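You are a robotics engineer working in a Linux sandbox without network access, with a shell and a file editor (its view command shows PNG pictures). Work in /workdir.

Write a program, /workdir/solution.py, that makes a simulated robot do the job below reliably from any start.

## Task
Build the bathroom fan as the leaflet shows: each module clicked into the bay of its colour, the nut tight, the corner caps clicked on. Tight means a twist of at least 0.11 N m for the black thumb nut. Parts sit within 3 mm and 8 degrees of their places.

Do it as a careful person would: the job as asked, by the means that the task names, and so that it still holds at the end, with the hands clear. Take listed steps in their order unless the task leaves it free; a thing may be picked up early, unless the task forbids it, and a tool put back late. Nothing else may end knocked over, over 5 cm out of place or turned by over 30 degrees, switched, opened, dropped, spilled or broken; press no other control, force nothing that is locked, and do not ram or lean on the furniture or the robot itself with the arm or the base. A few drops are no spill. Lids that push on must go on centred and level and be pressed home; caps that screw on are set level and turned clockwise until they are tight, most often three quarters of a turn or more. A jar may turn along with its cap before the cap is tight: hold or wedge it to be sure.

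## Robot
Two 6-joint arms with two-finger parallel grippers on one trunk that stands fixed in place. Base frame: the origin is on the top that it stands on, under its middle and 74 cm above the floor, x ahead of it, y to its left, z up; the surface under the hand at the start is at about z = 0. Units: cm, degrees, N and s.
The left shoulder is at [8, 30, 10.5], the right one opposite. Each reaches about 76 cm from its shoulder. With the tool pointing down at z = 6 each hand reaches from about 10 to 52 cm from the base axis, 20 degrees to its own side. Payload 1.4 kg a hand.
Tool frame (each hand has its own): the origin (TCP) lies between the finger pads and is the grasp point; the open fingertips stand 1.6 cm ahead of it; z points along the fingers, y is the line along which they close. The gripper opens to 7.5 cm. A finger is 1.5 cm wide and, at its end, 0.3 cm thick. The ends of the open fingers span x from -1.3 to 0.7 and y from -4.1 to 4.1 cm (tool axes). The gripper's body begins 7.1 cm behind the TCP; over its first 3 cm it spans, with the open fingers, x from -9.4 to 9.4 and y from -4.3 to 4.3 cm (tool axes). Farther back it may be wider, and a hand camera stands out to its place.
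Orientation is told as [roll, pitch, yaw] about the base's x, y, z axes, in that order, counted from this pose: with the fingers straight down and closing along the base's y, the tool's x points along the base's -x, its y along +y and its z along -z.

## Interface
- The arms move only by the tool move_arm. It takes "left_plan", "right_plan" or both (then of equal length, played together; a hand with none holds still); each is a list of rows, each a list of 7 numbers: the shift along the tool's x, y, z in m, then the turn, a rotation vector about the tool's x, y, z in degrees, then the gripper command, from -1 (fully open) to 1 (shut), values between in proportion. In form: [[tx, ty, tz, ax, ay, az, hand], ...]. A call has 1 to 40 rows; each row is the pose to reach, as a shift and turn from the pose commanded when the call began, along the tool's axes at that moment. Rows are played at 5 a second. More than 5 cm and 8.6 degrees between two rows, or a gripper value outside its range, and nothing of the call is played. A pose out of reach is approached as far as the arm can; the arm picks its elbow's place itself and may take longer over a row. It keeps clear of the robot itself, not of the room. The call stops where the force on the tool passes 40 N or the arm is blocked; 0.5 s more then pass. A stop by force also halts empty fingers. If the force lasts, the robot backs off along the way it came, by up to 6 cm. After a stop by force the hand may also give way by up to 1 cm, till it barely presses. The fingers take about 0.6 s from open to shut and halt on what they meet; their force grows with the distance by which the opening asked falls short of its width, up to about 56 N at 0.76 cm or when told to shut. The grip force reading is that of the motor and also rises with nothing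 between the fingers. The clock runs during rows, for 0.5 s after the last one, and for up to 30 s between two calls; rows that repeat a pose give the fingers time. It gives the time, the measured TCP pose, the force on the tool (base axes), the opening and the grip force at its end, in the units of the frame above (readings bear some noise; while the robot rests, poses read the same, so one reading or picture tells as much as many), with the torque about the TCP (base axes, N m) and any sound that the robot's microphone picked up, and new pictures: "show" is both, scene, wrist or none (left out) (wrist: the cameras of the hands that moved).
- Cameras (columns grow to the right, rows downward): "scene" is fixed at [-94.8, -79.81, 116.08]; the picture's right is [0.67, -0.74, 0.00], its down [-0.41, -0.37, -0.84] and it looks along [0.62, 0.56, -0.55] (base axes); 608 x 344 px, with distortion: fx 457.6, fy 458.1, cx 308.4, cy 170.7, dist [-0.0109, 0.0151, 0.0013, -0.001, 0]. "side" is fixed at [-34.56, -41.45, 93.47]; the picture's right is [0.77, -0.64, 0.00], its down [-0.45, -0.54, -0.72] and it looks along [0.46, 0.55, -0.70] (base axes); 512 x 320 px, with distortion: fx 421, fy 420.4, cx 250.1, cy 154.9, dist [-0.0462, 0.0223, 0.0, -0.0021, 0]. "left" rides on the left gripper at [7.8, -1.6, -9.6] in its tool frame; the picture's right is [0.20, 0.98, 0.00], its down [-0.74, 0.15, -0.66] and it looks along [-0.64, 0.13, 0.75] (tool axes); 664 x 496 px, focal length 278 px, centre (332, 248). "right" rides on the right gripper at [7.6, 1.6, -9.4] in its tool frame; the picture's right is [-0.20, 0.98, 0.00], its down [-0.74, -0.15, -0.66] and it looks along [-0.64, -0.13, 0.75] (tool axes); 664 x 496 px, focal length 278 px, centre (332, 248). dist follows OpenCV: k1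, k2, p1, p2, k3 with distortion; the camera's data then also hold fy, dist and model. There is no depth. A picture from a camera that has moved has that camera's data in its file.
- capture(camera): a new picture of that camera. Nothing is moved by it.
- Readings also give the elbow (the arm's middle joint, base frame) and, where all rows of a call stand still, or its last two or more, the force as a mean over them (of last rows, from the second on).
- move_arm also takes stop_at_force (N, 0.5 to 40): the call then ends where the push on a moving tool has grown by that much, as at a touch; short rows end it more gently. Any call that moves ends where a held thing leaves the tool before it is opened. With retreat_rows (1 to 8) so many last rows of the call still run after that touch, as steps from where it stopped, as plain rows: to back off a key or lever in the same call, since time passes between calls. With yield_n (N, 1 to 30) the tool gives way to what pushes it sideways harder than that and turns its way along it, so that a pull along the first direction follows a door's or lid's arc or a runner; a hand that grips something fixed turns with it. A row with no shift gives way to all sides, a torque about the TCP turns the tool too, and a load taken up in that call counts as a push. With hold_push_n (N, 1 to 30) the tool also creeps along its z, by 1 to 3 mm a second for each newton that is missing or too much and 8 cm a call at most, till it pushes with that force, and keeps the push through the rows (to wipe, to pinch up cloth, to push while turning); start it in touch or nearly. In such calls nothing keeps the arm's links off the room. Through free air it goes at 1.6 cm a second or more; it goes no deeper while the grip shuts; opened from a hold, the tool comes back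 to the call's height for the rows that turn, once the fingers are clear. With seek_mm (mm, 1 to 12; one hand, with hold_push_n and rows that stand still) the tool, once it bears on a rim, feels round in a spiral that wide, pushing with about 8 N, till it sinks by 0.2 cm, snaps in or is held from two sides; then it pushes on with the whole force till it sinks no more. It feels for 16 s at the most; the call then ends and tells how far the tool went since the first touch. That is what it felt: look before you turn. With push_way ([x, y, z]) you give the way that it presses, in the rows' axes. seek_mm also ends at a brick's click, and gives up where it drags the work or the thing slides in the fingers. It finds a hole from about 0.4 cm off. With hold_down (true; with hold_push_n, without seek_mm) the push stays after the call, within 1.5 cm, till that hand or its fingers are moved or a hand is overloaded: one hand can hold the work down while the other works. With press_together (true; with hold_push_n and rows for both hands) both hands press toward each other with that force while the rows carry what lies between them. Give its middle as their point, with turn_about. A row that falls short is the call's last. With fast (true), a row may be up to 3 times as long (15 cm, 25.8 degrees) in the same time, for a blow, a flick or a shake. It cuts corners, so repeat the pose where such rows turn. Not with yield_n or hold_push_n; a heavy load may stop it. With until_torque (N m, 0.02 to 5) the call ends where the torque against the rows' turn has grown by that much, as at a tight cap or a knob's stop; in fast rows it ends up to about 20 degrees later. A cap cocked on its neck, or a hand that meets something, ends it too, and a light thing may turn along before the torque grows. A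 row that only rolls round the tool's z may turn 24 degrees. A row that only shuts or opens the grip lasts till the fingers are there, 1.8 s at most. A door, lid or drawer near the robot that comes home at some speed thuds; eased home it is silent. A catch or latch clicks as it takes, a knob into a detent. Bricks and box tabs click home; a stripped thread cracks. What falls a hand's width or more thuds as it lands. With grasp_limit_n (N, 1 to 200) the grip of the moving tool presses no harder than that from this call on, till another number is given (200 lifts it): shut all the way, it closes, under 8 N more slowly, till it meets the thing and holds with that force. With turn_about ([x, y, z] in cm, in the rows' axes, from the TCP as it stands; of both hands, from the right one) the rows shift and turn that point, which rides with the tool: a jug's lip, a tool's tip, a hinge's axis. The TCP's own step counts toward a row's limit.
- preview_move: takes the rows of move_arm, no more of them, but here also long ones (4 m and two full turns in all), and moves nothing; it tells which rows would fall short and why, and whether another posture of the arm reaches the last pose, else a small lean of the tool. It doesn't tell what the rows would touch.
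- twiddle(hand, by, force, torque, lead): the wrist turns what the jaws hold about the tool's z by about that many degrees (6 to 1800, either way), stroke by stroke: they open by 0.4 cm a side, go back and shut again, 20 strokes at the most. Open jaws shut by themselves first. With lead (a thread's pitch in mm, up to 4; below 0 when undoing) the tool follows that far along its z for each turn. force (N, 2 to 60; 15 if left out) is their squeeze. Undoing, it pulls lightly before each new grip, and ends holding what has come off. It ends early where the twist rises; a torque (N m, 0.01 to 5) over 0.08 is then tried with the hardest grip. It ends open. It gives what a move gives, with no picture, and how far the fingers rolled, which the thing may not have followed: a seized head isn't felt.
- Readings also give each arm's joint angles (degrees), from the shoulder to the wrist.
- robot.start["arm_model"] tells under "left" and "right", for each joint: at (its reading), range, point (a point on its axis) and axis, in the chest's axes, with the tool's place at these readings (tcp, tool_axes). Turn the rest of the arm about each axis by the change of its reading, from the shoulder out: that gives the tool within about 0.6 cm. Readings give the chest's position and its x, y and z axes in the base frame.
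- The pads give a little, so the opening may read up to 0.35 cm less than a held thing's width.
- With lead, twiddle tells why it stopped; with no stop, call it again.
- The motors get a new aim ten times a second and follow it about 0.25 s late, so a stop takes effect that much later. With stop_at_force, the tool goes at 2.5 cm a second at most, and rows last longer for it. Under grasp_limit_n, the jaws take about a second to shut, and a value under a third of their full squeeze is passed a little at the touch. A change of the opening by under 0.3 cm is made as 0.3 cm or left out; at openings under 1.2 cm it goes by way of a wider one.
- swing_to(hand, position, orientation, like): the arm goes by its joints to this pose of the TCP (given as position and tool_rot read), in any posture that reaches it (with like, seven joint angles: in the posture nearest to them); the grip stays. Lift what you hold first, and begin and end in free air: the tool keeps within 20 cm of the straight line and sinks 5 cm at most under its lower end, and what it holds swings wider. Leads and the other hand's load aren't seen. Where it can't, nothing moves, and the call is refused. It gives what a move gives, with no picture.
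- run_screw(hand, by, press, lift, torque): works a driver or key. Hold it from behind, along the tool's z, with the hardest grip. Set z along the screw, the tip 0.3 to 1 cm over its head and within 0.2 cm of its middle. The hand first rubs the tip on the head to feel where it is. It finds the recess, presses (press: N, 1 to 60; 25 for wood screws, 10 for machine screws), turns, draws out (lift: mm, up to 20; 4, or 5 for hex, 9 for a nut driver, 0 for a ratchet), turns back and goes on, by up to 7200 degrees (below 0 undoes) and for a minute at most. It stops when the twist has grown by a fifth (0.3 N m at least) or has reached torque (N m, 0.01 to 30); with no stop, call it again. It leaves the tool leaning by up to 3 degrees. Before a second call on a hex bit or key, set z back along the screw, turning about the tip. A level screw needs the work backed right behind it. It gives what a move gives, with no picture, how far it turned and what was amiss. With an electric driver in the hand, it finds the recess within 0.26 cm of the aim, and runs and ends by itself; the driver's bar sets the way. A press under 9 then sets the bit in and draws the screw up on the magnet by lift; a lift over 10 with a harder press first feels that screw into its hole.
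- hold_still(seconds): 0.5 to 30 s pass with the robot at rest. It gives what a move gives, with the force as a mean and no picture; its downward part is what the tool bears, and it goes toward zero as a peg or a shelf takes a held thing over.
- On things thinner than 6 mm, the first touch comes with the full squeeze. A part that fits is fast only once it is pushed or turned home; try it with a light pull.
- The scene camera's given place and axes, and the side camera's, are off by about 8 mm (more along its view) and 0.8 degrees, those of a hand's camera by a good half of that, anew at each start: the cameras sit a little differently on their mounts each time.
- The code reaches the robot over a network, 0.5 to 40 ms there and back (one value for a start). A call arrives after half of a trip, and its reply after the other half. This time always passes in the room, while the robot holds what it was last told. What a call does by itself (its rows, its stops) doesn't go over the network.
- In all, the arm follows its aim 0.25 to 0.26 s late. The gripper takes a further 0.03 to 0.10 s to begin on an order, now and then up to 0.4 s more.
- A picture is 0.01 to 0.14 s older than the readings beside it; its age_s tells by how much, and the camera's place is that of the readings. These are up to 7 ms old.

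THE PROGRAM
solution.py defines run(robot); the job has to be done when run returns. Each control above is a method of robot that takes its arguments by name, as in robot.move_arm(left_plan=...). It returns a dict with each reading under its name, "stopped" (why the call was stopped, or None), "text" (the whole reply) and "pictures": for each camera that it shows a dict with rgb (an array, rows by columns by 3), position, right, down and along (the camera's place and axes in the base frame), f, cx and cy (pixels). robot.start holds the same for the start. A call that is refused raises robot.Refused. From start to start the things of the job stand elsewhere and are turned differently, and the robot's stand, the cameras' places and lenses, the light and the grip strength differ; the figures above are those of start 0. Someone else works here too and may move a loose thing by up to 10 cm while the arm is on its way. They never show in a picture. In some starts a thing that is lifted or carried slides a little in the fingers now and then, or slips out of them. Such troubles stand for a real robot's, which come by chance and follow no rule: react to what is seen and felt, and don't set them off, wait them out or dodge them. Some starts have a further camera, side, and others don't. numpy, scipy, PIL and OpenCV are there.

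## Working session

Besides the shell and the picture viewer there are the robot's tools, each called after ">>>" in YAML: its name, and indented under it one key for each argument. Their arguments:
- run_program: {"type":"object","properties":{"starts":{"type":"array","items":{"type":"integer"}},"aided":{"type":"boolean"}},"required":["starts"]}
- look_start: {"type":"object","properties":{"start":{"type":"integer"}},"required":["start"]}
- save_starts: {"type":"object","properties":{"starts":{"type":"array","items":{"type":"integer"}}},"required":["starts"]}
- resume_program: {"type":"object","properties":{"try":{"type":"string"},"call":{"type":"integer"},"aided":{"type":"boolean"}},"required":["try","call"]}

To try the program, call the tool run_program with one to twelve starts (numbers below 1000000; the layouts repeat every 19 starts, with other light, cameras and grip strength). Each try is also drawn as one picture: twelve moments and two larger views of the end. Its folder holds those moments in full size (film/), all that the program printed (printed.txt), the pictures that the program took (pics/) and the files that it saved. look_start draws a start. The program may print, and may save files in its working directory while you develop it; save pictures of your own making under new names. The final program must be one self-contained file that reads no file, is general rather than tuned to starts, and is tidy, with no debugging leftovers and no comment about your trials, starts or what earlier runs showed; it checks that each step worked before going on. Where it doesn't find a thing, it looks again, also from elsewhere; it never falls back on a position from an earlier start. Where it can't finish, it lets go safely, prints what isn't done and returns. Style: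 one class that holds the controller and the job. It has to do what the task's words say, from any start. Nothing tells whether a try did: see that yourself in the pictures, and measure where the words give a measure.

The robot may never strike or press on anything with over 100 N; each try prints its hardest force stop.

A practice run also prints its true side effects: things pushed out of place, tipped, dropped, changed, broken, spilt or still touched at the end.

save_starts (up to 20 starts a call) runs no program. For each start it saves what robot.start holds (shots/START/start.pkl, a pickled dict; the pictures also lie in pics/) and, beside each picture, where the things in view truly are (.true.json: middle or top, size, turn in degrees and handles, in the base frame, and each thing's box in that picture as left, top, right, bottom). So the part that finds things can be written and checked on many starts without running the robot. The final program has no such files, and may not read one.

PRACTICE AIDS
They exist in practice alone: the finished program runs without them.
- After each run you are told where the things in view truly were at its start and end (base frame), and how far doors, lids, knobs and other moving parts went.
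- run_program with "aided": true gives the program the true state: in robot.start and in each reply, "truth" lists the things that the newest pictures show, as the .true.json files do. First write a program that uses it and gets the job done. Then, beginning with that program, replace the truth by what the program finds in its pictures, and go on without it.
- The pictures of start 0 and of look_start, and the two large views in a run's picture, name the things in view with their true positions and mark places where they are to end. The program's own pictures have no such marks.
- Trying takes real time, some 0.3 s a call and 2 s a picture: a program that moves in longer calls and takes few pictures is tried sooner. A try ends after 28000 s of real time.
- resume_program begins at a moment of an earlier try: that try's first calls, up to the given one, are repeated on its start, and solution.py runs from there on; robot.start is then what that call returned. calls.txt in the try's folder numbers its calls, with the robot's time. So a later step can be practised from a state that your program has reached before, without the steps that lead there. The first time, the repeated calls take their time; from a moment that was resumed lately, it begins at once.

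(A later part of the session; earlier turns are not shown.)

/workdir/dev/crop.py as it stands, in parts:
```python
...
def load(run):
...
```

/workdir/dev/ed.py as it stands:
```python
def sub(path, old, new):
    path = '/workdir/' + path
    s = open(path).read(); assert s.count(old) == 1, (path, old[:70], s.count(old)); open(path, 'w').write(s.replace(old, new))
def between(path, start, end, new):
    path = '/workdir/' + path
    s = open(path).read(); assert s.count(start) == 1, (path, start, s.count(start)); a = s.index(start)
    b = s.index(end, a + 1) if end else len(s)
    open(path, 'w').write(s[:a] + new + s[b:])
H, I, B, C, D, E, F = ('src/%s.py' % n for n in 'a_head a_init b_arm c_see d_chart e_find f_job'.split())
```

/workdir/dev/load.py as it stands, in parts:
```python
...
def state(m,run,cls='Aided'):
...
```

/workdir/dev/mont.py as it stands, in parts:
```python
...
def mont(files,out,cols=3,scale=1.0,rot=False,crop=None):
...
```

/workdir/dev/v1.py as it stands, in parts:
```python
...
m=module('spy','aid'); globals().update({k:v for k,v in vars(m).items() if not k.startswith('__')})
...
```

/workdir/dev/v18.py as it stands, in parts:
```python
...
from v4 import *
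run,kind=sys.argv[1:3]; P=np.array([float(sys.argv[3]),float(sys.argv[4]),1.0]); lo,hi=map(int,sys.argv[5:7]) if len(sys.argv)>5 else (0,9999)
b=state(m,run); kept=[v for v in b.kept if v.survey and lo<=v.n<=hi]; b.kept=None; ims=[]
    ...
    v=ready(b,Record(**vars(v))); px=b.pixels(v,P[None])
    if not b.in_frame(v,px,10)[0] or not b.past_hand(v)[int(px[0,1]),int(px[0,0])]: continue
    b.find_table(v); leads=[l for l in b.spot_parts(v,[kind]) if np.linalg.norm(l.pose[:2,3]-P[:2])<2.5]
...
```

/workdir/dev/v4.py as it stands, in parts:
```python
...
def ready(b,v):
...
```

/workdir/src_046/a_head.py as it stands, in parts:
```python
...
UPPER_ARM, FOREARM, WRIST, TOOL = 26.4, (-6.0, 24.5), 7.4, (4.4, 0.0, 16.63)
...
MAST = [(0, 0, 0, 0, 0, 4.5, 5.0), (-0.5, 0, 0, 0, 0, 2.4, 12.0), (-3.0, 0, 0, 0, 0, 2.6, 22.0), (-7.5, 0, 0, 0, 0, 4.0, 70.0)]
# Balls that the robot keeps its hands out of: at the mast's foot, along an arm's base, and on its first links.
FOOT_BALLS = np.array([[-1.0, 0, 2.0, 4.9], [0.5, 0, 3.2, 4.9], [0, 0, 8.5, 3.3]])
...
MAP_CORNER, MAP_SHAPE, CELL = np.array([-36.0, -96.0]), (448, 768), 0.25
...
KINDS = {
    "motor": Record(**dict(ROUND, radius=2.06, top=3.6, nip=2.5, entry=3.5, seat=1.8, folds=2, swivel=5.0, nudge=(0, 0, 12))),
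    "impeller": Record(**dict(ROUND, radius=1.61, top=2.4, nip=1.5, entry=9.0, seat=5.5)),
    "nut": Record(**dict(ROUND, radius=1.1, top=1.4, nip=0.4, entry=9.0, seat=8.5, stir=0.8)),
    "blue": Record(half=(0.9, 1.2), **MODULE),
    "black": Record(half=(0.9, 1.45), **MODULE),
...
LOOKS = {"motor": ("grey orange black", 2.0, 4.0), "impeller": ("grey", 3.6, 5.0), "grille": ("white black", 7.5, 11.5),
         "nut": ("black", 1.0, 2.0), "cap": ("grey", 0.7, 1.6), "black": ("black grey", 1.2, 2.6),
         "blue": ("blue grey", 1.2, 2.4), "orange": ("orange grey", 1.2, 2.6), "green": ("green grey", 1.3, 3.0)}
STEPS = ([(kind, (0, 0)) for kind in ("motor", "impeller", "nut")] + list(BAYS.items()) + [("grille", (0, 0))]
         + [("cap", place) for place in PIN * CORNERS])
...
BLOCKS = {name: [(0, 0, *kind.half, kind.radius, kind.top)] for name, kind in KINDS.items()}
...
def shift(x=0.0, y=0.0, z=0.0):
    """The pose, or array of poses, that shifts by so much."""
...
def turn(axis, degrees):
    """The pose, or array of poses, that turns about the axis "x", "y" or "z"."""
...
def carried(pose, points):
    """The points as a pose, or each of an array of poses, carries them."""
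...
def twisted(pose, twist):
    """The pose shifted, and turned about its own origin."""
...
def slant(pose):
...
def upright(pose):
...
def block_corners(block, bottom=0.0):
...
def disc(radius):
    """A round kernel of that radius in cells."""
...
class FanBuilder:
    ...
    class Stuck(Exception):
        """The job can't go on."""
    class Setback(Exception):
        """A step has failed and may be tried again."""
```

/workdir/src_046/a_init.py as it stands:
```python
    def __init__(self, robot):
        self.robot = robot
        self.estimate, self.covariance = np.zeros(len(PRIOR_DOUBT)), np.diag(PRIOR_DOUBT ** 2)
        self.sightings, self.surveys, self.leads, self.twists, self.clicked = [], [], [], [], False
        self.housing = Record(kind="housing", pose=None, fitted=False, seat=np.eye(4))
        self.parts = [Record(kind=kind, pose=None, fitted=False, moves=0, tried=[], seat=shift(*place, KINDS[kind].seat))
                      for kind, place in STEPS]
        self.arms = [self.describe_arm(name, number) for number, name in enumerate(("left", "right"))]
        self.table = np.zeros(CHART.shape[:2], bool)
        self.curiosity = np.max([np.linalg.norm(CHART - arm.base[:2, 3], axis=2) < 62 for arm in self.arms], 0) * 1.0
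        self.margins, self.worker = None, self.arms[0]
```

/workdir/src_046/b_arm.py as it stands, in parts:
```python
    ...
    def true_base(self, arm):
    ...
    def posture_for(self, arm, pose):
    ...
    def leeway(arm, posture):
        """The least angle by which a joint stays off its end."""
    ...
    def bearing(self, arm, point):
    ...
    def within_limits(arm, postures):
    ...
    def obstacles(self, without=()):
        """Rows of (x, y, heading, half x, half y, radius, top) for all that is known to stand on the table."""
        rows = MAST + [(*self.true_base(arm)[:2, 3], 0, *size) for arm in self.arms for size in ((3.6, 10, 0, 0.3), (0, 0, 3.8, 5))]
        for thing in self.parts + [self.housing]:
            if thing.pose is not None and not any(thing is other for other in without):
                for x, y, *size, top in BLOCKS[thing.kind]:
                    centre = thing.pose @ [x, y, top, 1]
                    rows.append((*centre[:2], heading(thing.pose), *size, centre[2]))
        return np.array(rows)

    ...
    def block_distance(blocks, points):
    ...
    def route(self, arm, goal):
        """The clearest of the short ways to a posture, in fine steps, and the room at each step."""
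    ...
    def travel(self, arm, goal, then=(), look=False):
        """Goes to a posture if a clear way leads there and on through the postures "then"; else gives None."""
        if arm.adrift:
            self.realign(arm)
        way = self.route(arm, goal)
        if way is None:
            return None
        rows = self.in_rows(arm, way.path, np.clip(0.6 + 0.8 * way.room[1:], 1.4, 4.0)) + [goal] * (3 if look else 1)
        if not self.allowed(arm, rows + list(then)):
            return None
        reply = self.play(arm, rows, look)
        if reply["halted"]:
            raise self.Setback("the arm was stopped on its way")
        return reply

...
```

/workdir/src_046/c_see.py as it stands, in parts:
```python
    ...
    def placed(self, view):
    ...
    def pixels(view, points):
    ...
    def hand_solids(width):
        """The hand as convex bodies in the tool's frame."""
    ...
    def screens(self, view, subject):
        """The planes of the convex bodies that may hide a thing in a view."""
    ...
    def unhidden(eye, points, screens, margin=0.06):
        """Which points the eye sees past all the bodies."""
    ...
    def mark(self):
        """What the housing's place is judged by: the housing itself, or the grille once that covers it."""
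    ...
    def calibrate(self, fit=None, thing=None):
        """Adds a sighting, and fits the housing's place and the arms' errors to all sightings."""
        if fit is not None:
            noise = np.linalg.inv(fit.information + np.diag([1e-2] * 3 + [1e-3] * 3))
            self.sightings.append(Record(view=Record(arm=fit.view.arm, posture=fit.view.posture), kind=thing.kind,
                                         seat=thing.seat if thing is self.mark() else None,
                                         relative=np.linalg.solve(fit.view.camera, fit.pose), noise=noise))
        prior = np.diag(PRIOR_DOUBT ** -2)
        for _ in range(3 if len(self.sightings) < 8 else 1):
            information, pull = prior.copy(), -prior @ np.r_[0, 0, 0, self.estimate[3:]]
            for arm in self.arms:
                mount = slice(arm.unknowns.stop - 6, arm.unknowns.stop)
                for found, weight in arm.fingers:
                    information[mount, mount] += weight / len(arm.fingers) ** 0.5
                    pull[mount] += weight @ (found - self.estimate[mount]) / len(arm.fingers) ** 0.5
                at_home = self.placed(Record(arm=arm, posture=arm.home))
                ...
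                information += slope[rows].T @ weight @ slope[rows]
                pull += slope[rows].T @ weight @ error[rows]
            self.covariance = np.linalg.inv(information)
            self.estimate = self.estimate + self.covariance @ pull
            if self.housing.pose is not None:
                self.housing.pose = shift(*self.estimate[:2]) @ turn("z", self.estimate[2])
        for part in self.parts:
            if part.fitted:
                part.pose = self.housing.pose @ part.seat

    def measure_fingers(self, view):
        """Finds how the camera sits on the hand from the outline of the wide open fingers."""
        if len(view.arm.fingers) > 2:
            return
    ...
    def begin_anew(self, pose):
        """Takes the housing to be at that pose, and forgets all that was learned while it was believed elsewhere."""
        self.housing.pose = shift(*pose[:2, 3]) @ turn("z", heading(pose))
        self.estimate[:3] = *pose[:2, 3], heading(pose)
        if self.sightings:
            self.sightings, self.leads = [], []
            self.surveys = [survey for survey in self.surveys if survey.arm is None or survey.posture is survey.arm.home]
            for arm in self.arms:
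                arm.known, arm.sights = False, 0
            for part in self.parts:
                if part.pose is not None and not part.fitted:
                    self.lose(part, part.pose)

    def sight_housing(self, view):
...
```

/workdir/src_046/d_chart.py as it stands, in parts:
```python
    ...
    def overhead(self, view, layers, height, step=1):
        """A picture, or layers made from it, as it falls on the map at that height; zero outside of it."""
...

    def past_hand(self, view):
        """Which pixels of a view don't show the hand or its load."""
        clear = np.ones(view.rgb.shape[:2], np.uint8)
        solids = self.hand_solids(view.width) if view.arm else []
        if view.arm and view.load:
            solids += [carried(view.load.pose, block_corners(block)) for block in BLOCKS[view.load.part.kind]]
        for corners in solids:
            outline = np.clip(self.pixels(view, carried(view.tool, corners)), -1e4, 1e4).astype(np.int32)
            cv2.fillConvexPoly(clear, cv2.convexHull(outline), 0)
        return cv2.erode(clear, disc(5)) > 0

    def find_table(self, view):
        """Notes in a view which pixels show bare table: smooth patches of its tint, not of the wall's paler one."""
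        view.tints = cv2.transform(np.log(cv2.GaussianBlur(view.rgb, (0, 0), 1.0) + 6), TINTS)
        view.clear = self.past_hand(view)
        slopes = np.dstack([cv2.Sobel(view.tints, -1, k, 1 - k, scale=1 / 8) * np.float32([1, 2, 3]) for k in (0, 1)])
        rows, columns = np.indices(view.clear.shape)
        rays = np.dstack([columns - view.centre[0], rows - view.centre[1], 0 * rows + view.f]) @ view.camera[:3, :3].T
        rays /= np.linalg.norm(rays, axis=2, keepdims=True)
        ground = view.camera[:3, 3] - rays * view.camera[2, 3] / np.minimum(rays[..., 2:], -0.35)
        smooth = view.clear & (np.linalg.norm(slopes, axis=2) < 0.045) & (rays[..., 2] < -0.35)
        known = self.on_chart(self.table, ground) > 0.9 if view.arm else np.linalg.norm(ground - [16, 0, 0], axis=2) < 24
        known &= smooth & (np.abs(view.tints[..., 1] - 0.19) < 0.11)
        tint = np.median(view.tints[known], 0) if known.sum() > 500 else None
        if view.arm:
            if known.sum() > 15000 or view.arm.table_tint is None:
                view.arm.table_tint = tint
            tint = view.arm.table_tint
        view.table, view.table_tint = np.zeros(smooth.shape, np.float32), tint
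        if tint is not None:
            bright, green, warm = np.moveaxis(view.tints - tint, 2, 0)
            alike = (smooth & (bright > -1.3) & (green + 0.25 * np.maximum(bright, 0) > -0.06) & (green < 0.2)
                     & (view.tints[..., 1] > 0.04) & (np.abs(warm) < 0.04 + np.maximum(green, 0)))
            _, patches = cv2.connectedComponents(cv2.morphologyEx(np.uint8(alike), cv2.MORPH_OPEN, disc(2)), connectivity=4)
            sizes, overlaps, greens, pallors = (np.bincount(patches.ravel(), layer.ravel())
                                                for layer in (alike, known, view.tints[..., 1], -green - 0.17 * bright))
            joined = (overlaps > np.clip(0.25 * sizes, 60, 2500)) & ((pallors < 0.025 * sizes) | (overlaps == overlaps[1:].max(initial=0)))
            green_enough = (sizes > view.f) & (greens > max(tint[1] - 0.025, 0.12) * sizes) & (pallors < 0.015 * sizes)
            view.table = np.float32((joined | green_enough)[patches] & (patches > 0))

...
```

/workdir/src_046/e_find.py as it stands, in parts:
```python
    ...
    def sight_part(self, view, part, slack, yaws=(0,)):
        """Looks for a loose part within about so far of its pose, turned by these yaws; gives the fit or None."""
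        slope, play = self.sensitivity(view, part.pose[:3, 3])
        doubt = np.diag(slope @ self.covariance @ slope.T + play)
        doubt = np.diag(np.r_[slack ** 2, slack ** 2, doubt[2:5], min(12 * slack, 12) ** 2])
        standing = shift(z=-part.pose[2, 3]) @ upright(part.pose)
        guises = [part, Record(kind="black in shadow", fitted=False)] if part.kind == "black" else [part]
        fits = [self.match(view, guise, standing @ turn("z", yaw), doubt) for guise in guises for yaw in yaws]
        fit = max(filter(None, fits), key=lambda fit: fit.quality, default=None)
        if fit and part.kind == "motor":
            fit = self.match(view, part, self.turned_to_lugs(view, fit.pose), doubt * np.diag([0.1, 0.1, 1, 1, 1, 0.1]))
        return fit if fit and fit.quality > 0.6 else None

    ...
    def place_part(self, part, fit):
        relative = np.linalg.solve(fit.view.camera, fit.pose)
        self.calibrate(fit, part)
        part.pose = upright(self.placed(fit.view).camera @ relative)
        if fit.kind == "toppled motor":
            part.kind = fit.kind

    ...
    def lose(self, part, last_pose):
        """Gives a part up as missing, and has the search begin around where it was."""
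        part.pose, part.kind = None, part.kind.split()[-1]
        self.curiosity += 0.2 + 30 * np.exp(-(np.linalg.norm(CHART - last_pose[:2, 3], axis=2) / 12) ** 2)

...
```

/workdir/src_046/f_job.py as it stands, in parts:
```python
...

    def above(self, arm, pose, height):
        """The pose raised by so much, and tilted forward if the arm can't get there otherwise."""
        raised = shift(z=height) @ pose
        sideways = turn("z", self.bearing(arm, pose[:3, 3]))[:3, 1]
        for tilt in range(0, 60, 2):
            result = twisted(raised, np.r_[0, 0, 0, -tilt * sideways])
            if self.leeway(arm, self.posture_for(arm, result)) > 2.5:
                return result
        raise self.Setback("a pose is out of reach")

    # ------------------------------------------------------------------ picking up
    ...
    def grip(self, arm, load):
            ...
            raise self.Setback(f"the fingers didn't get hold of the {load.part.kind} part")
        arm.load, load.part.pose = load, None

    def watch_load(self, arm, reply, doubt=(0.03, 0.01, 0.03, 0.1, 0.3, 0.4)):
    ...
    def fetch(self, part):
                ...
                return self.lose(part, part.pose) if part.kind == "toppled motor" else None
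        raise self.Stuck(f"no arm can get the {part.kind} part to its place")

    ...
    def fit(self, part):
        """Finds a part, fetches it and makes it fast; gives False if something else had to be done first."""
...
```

```bash
cd /workdir/dev; python3 - <<'EOF'
from ed import *
sub(I,"Record(kind=kind, pose=None, fitted=False, moves=0, tried=[], seat=shift(*place, KINDS[kind].seat))\n                      for kind, place in STEPS]",
      "Record(kind=kind, pose=None, sighting=None, fitted=False, moves=0, tried=[],\n                             seat=shift(*place, KINDS[kind].seat)) for kind, place in STEPS]")
sub(C,'''            self.sightings.append(Record(view=Record(arm=fit.view.arm, posture=fit.view.posture), kind=thing.kind,
                                         seat=thing.seat if thing is self.mark() else None,
                                         relative=np.linalg.solve(fit.view.camera, fit.pose), noise=noise))
''','''            thing.sighting = Record(view=Record(arm=fit.view.arm, posture=fit.view.posture), kind=thing.kind,
                                    seat=thing.seat if thing is self.mark() else None,
                                    relative=np.linalg.solve(fit.view.camera, fit.pose), noise=noise)
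            self.sightings.append(thing.sighting)
''')
sub(C,'''                part.pose = self.housing.pose @ part.seat

    def measure_fingers''','''                part.pose = self.housing.pose @ part.seat
            elif part.sighting:
                part.pose = upright(self.placed(part.sighting.view).camera @ part.sighting.relative)

    def measure_fingers''')
sub(C,'"""Adds a sighting, and fits the housing\'s place and the arms\' errors to all sightings."""','"""Adds a sighting, fits the housing\'s place and the arms\' errors to all sightings, and places the parts anew."""')
sub(E,'''        relative = np.linalg.solve(fit.view.camera, fit.pose)
        self.calibrate(fit, part)
        part.pose = upright(self.placed(fit.view).camera @ relative)
''','''        self.calibrate(fit, part)
        self.placed(fit.view)
''')
sub(E,'''        part.pose, part.kind = None, part.kind.split()[-1]
''','''        part.pose, part.sighting, part.kind = None, None, part.kind.split()[-1]
''')
sub(F,'''        arm.load, load.part.pose = load, None
''','''        arm.load, load.part.pose, load.part.sighting = load, None, None
''')
sub(E,'''        fit = max(filter(None, fits), key=lambda fit: fit.quality, default=None)
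        if fit and part.kind == "motor":''','''        fit = max((fit for fit in fits if fit and slant(fit.pose) < 11), key=lambda fit: fit.quality, default=None)
        if fit and part.kind == "motor":''')
# base plates are masked
sub(H,"# Balls that the robot keeps its hands out of","BASE_PLATE = (3.6, 10, 0, 0.3)                                  # under an arm: half x, half y, radius, top\n# Balls that the robot keeps its hands out of")
sub(B,"for size in ((3.6, 10, 0, 0.3), (0, 0, 3.8, 5))]","for size in (BASE_PLATE, (0, 0, 3.8, 5))]")
between(D,"    def past_hand(self, view):","    def find_table",'''    def past_robot(self, view):
        """Which pixels of a view don't show the hand, its load or an arm's base plate."""
        clear, solids = np.ones(view.rgb.shape[:2], np.uint8), []
        if view.arm:
            solids += [carried(view.tool, corners) for corners in self.hand_solids(view.width)]
            solids += [block_corners((*self.true_base(arm)[:2, 3], *BASE_PLATE)) for arm in self.arms]
        if view.arm and view.load:
            solids += [carried(view.tool @ view.load.pose, block_corners(block)) for block in BLOCKS[view.load.part.kind]]
        for corners in solids:
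            outline = np.clip(self.pixels(view, corners), -1e4, 1e4).astype(np.int32)
            cv2.fillConvexPoly(clear, cv2.convexHull(outline), 0)
        return cv2.erode(clear, disc(5)) > 0

''')
sub(D,"self.past_hand(view)","self.past_robot(view)")
sub('dev/v18.py',"or not b.past_hand(v)[int(px[0,1]),int(px[0,0])]: continue","or not b.unhidden(v.camera[:3,3],P[None],b.screens(v,b.housing)[:5])[0]: continue")
between(F,"    def above(self, arm, pose, height):","    # ---",'''    def above(self, arm, pose, height):
        """The pose raised by so much, and tilted forward if the arm can't get there otherwise."""
        sideways = turn("z", self.bearing(arm, (pose @ shift(*np.negative(TOOL)))[:3, 3]))[:3, 1]
        options = np.array([twisted(shift(z=height) @ pose, np.r_[0, 0, 0, -tilt * sideways]) for tilt in range(0, 60, 2)])
        leeways = self.leeway(arm, self.posture_for(arm, options))
        if leeways.max() < -3:
            raise self.Setback("a pose is out of reach")
        return options[np.argmax(np.minimum(leeways, 2.5))]

''')
sub(B,'''        way = self.route(arm, goal)
        if way is None:''','''        goal = self.within_limits(arm, goal)
        way = self.route(arm, goal)
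        if way is None:''')
sub(F,'''        raise self.Stuck(f"no arm can get the {part.kind} part to its place")''','''        self.lose(part, part.pose)
        raise self.Setback(f"no arm can get the {part.kind} part to its place")''')
EOF
cat v1.py | head -40; cat build.py; cat go.sh
```

```text
from load import *
m=module('spy','aid'); globals().update({k:v for k,v in vars(m).items() if not k.startswith('__')})
from mont import mont
def crop(b,v,pose,kind,size=300,gamma=0.7,pts=None,pad=6):
    c=np.vstack([block_corners(k) for k in BLOCKS[kind]])
    px=b.pixels(v,carried(pose,c)); mid=(px.min(0)+px.max(0))/2; h=(px.max(0)-px.min(0)).max()/2+pad; k=size/2/h
    M=np.array([[-k,0,size/2+k*mid[0]],[0,-k,size/2+k*mid[1]]])
    im=cv2.warpAffine((255*(v.rgb[...,::-1]/255.)**gamma).astype(np.uint8),M,(size,size),flags=cv2.INTER_CUBIC)
    if pts is not None:
        for p in b.pixels(v,carried(pose,pts))@M[:,:2].T+M[:,2]: cv2.circle(im,tuple(np.round(p*8).astype(int)),6,(0,0,255),-1,cv2.LINE_AA,3)
    return im
def ready(b,v):
    v.rgb=(v.rgb if hasattr(v,'rgb') else v.image).astype(np.float32); v.image=b.vivid(v.rgb); return b.placed(v)
def views(run,kinds):
    b=state(m,run)
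    for v in b.kept:
        if v.tag is not None and v.tag.kind in kinds:
            yield b,ready(b,v)
if __name__=='__main__':
    ims=[]
    for run in ('013_start0','013_start2'):
        ims+=[crop(b,v,v.tag.pose,v.tag.kind) for b,v in views(run,sys.argv[2:])][::int(sys.argv[1])]
    mont(ims,'/workdir/viz/m.png',4)
#!/usr/bin/env python3
"""build.py [dev file ...]: joins src/*.py (and the dev files) into solution.py"""
import sys,glob
parts=[open(f).read().rstrip('\n')+'\n' for f in sorted(glob.glob('/workdir/src/*.py'))]
text='\n'.join(parts)
for f in sys.argv[1:]: text+='\n\n'+open(f'/workdir/dev/{f}.py').read()
open('/workdir/solution.py','w').write(text)
compile(text,'solution.py','exec')
print(len(text.splitlines()),'lines')
#!/bin/bash
cd /workdir; python3 dev/build.py spy aid main "$@"
```

```bash
cd /workdir/dev; cat load.py; python3 - <<'EOF'
s=open('load.py').read()
EOF
python3 v18.py 046_start169 black 11.6 23.3
```

```text
import sys,pickle,glob,numpy as np,importlib.util,types
sys.path.insert(0,'/workdir/dev')
def module(*dev):
    text='\n'.join(open(f).read() for f in sorted(glob.glob('/workdir/src/*.py')))
    for f in dev: text+='\n\n'+open(f'/workdir/dev/{f}.py').read()
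    open('/tmp/sol_mod.py','w').write(text)
    spec=importlib.util.spec_from_file_location('sol_mod','/tmp/sol_mod.py'); m=importlib.util.module_from_spec(spec); sys.modules['sol_mod']=m; spec.loader.exec_module(m); return m
def state(m,run,cls='Aided'):
    b=object.__new__(getattr(m,cls)); vars(b).update(pickle.load(open(f'/workdir/runs/{run}/state.pkl','rb'))); return b
def log(run): return pickle.load(open(f'/workdir/runs/{run}/log.pkl','rb'))
12 left d 39 [] ('q1.00', 'share 1.00', array([11.8, 23.6]))
16 left d 31 [] ('q0.92', 'share 0.73', array([11.8, 23.4]))
35 left d 32 [] ('q0.76', 'share 0.49', array([12. , 23.8]))
66 left d 34 [np.float32(0.35)] ('q0.97', 'share 1.00', array([11.6, 23.3]))
84 left d 29 [] ('q1.00', 'share 0.39', array([13.2, 24. ]))
104 right d 52 [] ('q0.92', 'share 0.56', array([11.4, 23.5]))
108 right d 32 [] ('q0.92', 'share 1.00', array([11.4, 24.2]))
138 right d 33 [] ('q1.00', 'share 0.36', array([11.6, 23.4]))
563 right d 50 [] ('q1.00', 'share 0.47', array([11.1, 23.2]))
565 right d 37 [] ('q0.90', 'share 1.00', array([11.8, 23.7]))
567 right d 45 [] ('q0.85', 'share 0.51', array([11.7, 23.1]))
573 right d 32 [np.float32(0.61)] ('q1.00', 'share 1.00', array([11.5, 23.6]))
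576 right d 36 [] ('q0.96', 'share 1.00', array([11.7, 23.8]))
```

```bash
cd /workdir/dev; python3 - <<'EOF'
s=open('load.py').read()
s=s.replace("'rb'))); return b\ndef log","'rb')))\n    for p in b.parts: p.sighting=None\n    return b\ndef log")
open('load.py','w').write(s)
EOF
cat > v21.py <<'EOF'
"""v21.py RUN kind x y n..: the lead score's layers at a place"""
from v4 import *
run,kind=sys.argv[1:3]; P=np.array([float(sys.argv[3]),float(sys.argv[4]),1.0]); ns=list(map(int,sys.argv[5:]))
b=state(m,run); kept=[v for v in b.kept if v.n in ns]; b.kept=None; ims=[]
for p in b.parts: p.pose,p.fitted=None,False
for v in kept:
    view=ready(b,Record(**vars(v))); b.find_table(view)
    bright, green, warm = np.moveaxis(view.tints - view.table_tint, 2, 0)
    plain = (green < -0.05) & (np.abs(warm) < 0.12)
    colours = {"black": plain & (bright < -0.55), "grey": plain & (bright > -1.2)}
    off_table=view.clear & (view.table == 0); names, core, rim = LOOKS[kind]; step, height = 1, 0.55 * KINDS[kind].top
    alike = [colours[name] & off_table for name in names.split()]
    layers = b.overhead(view, np.float32(np.dstack([view.clear, np.any(alike, 0), alike[0], view.table])), height, step)
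    inner, middle, outer = (cv2.filter2D(layers, -1, np.float32(disc(radius / CELL / step))) * (CELL * step) ** 2 / np.pi for radius in (core, rim, rim + 1))
    inner, ring = inner / np.maximum(inner[..., :1], 0.8 * core ** 2), (outer - middle) / np.maximum((outer - middle)[..., :1], 1.4 * rim)
    score = inner[..., 1] * np.minimum(middle[..., 2] / 0.3, 1) - ring[..., 1] - np.maximum(0.6 - ring[..., 3], 0) * (core < 5)
    score = cv2.GaussianBlur(score, (0, 0), 0.3 * core / CELL / step)
    c=np.round((P[:2]-MAP_CORNER)/CELL).astype(int); w=score[c[0]-5:c[0]+6,c[1]-5:c[1]+6]; c2=tuple(c-5+np.unravel_index(w.argmax(),w.shape))
    eye=view.camera[:3,3]; point=np.r_[MAP_CORNER+np.array(c2)*CELL,height]
    print(v.n,'score %.2f'%score[c2],'inner',inner[c2],'ring',ring[c2],'dist %.0f lim %.0f'%(np.linalg.norm(eye-point),2.6*eye[2]),'sight %.2f'%b.block_distance(b.obstacles(), point + (eye - point) * np.linspace(0, 0.9, 40)[:, None]).min())
    sl=np.s_[c[0]-22:c[0]+22,c[1]-22:c[1]+22]
    rgb=b.overhead(view,view.rgb,height,1)[sl][...,::-1]; L=layers[sl]
    ims+=[cv2.resize(np.uint8(np.vstack([rgb,np.dstack([255*(1-L[...,0]),255*L[...,3],255*L[...,1]])])),None,fx=5,fy=5,interpolation=0)]
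cv2.imwrite('/workdir/viz/m.png',np.hstack(ims))
EOF
python3 v21.py 046_start169 black 11.6 23.3 12 66 108 565 573 576
```

```text
12 score -0.06 inner [1.   1.   0.27 0.  ] ring [1.   0.37 0.   0.  ] dist 39 lim 89 sight 2.34
66 score 0.35 inner [0.84 0.84 0.16 0.  ] ring [1.   0.26 0.02 0.48] dist 34 lim 66 sight 1.91
108 score 0.13 inner [1.   0.87 0.53 0.  ] ring [0.44 0.12 0.06 0.05] dist 33 lim 39 sight 2.34
565 score 0.32 inner [1.   0.97 0.49 0.  ] ring [0.99 0.17 0.06 0.24] dist 38 lim 37 sight 2.58
573 score 0.61 inner [1.   0.74 0.5  0.  ] ring [1.   0.   0.   0.67] dist 32 lim 54 sight 2.83
576 score 0.06 inner [1.   0.85 0.45 0.  ] ring [1.   0.3  0.   0.21] dist 36 lim 64 sight 1.67
```

View /workdir/viz/m.png

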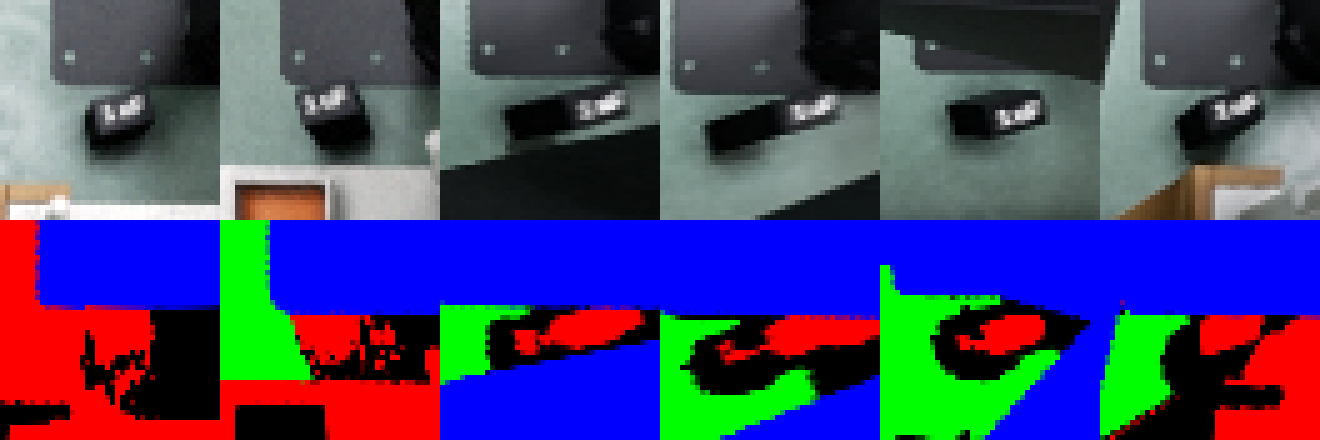

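```bash
cd /workdir/dev; python3 - <<'EOF'
from ed import *
between(D,"    def past_robot(self, view):","    def find_table",'''    def past_known(self, view):
        """Which pixels of a view don't show the hand, its load, an arm's base plate or the housing."""
        clear, solids = np.ones(view.rgb.shape[:2], np.uint8), []
        if view.arm:
            solids += [carried(view.tool, corners) for corners in self.hand_solids(view.width)]
            solids += [block_corners((*self.true_base(arm)[:2, 3], *BASE_PLATE)) for arm in self.arms]
        if view.arm and view.load:
            solids += [carried(view.tool @ view.load.pose, block_corners(block)) for block in BLOCKS[view.load.part.kind]]
        if view.arm and self.housing.pose is not None:
            solids.append(carried(self.housing.pose, block_corners(BLOCKS["housing"][0])))
        for corners in solids:
            outline = np.clip(self.pixels(view, corners), -1e4, 1e4).astype(np.int32)
            cv2.fillConvexPoly(clear, cv2.convexHull(outline), 0)
        return cv2.erode(clear, disc(5)) > 0

''')
sub(D,"self.past_robot(view)","self.past_known(view)")
EOF
python3 v21.py 046_start169 black 11.6 23.3 12 66 108 565 573 576
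cat > v22.py <<'EOF'
"""v22.py RUN: share of each survey that is masked, as a montage"""
from v4 import *
b=state(m,sys.argv[1]); kept=[v for v in b.kept if v.survey]; b.kept=None; ims=[]
for v in kept[:40]:
    v=ready(b,Record(**vars(v))); c=b.past_known(v); im=np.uint8(v.rgb[...,::-1]).copy(); im[~c]=im[~c]//2+np.uint8([0,0,110])
    ims.append(cv2.resize(im,None,fx=0.3,fy=0.3,interpolation=cv2.INTER_AREA))
mont(ims,'/workdir/viz/m.png',8)
EOF
python3 v22.py 046_start169
```

```text
12 score -0.06 inner [1.   1.   0.27 0.  ] ring [1.   0.37 0.   0.  ] dist 39 lim 89 sight 2.34
66 score 0.60 inner [1.   0.99 0.49 0.  ] ring [0.67 0.09 0.   0.36] dist 34 lim 66 sight 1.61
108 score 0.13 inner [1.   0.87 0.53 0.  ] ring [0.44 0.12 0.06 0.05] dist 33 lim 39 sight 2.34
565 score 0.32 inner [1.   0.97 0.49 0.  ] ring [0.99 0.17 0.06 0.24] dist 38 lim 37 sight 2.58
573 score 0.61 inner [1.   0.74 0.5  0.  ] ring [1.   0.   0.   0.67] dist 32 lim 54 sight 2.83
576 score 0.07 inner [1.   0.85 0.45 0.  ] ring [0.94 0.3  0.   0.21] dist 36 lim 64 sight 1.67
```

View /workdir/viz/m.png

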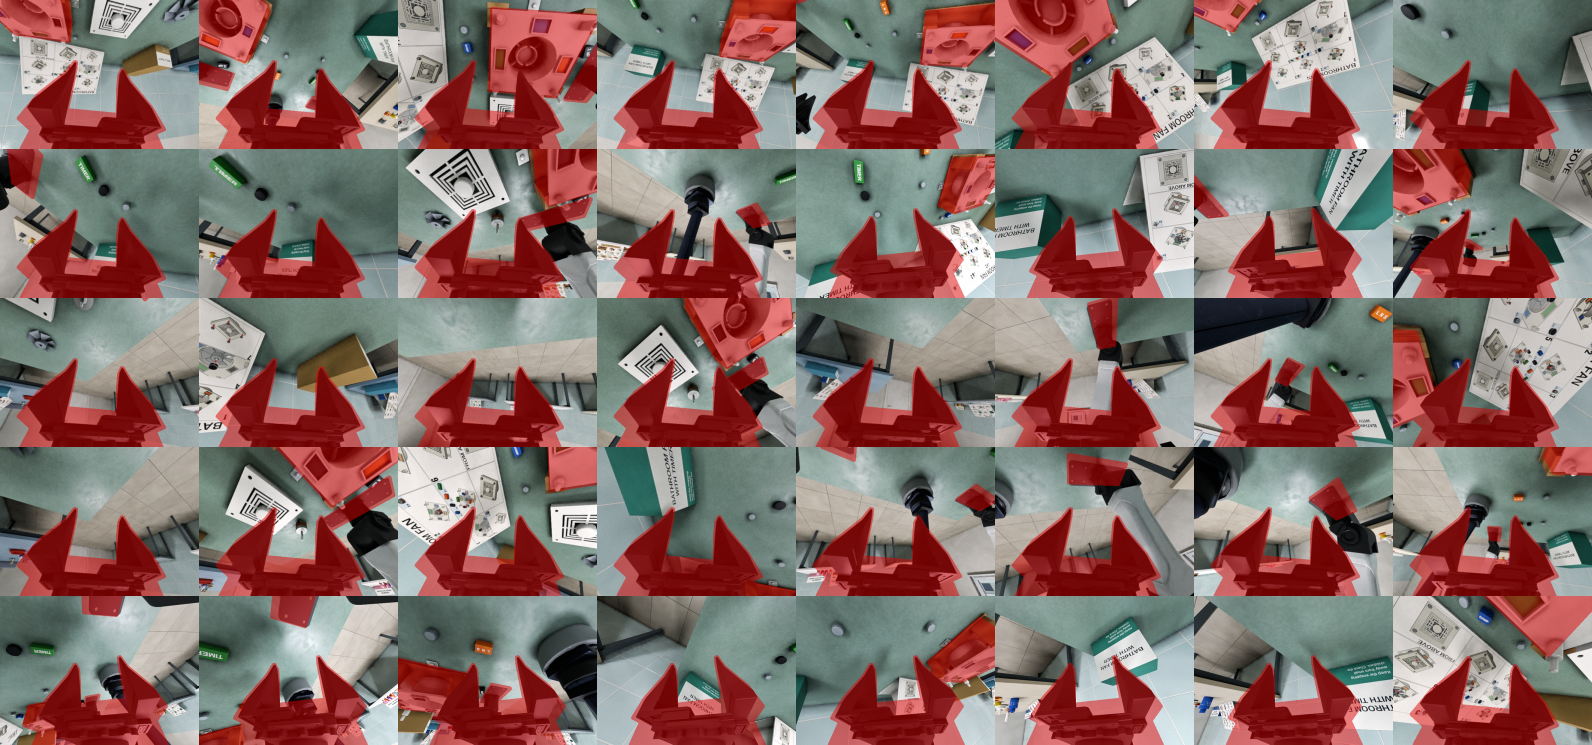

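```bash
cd /workdir; dev/go.sh job
```

```text
2131 lines
```

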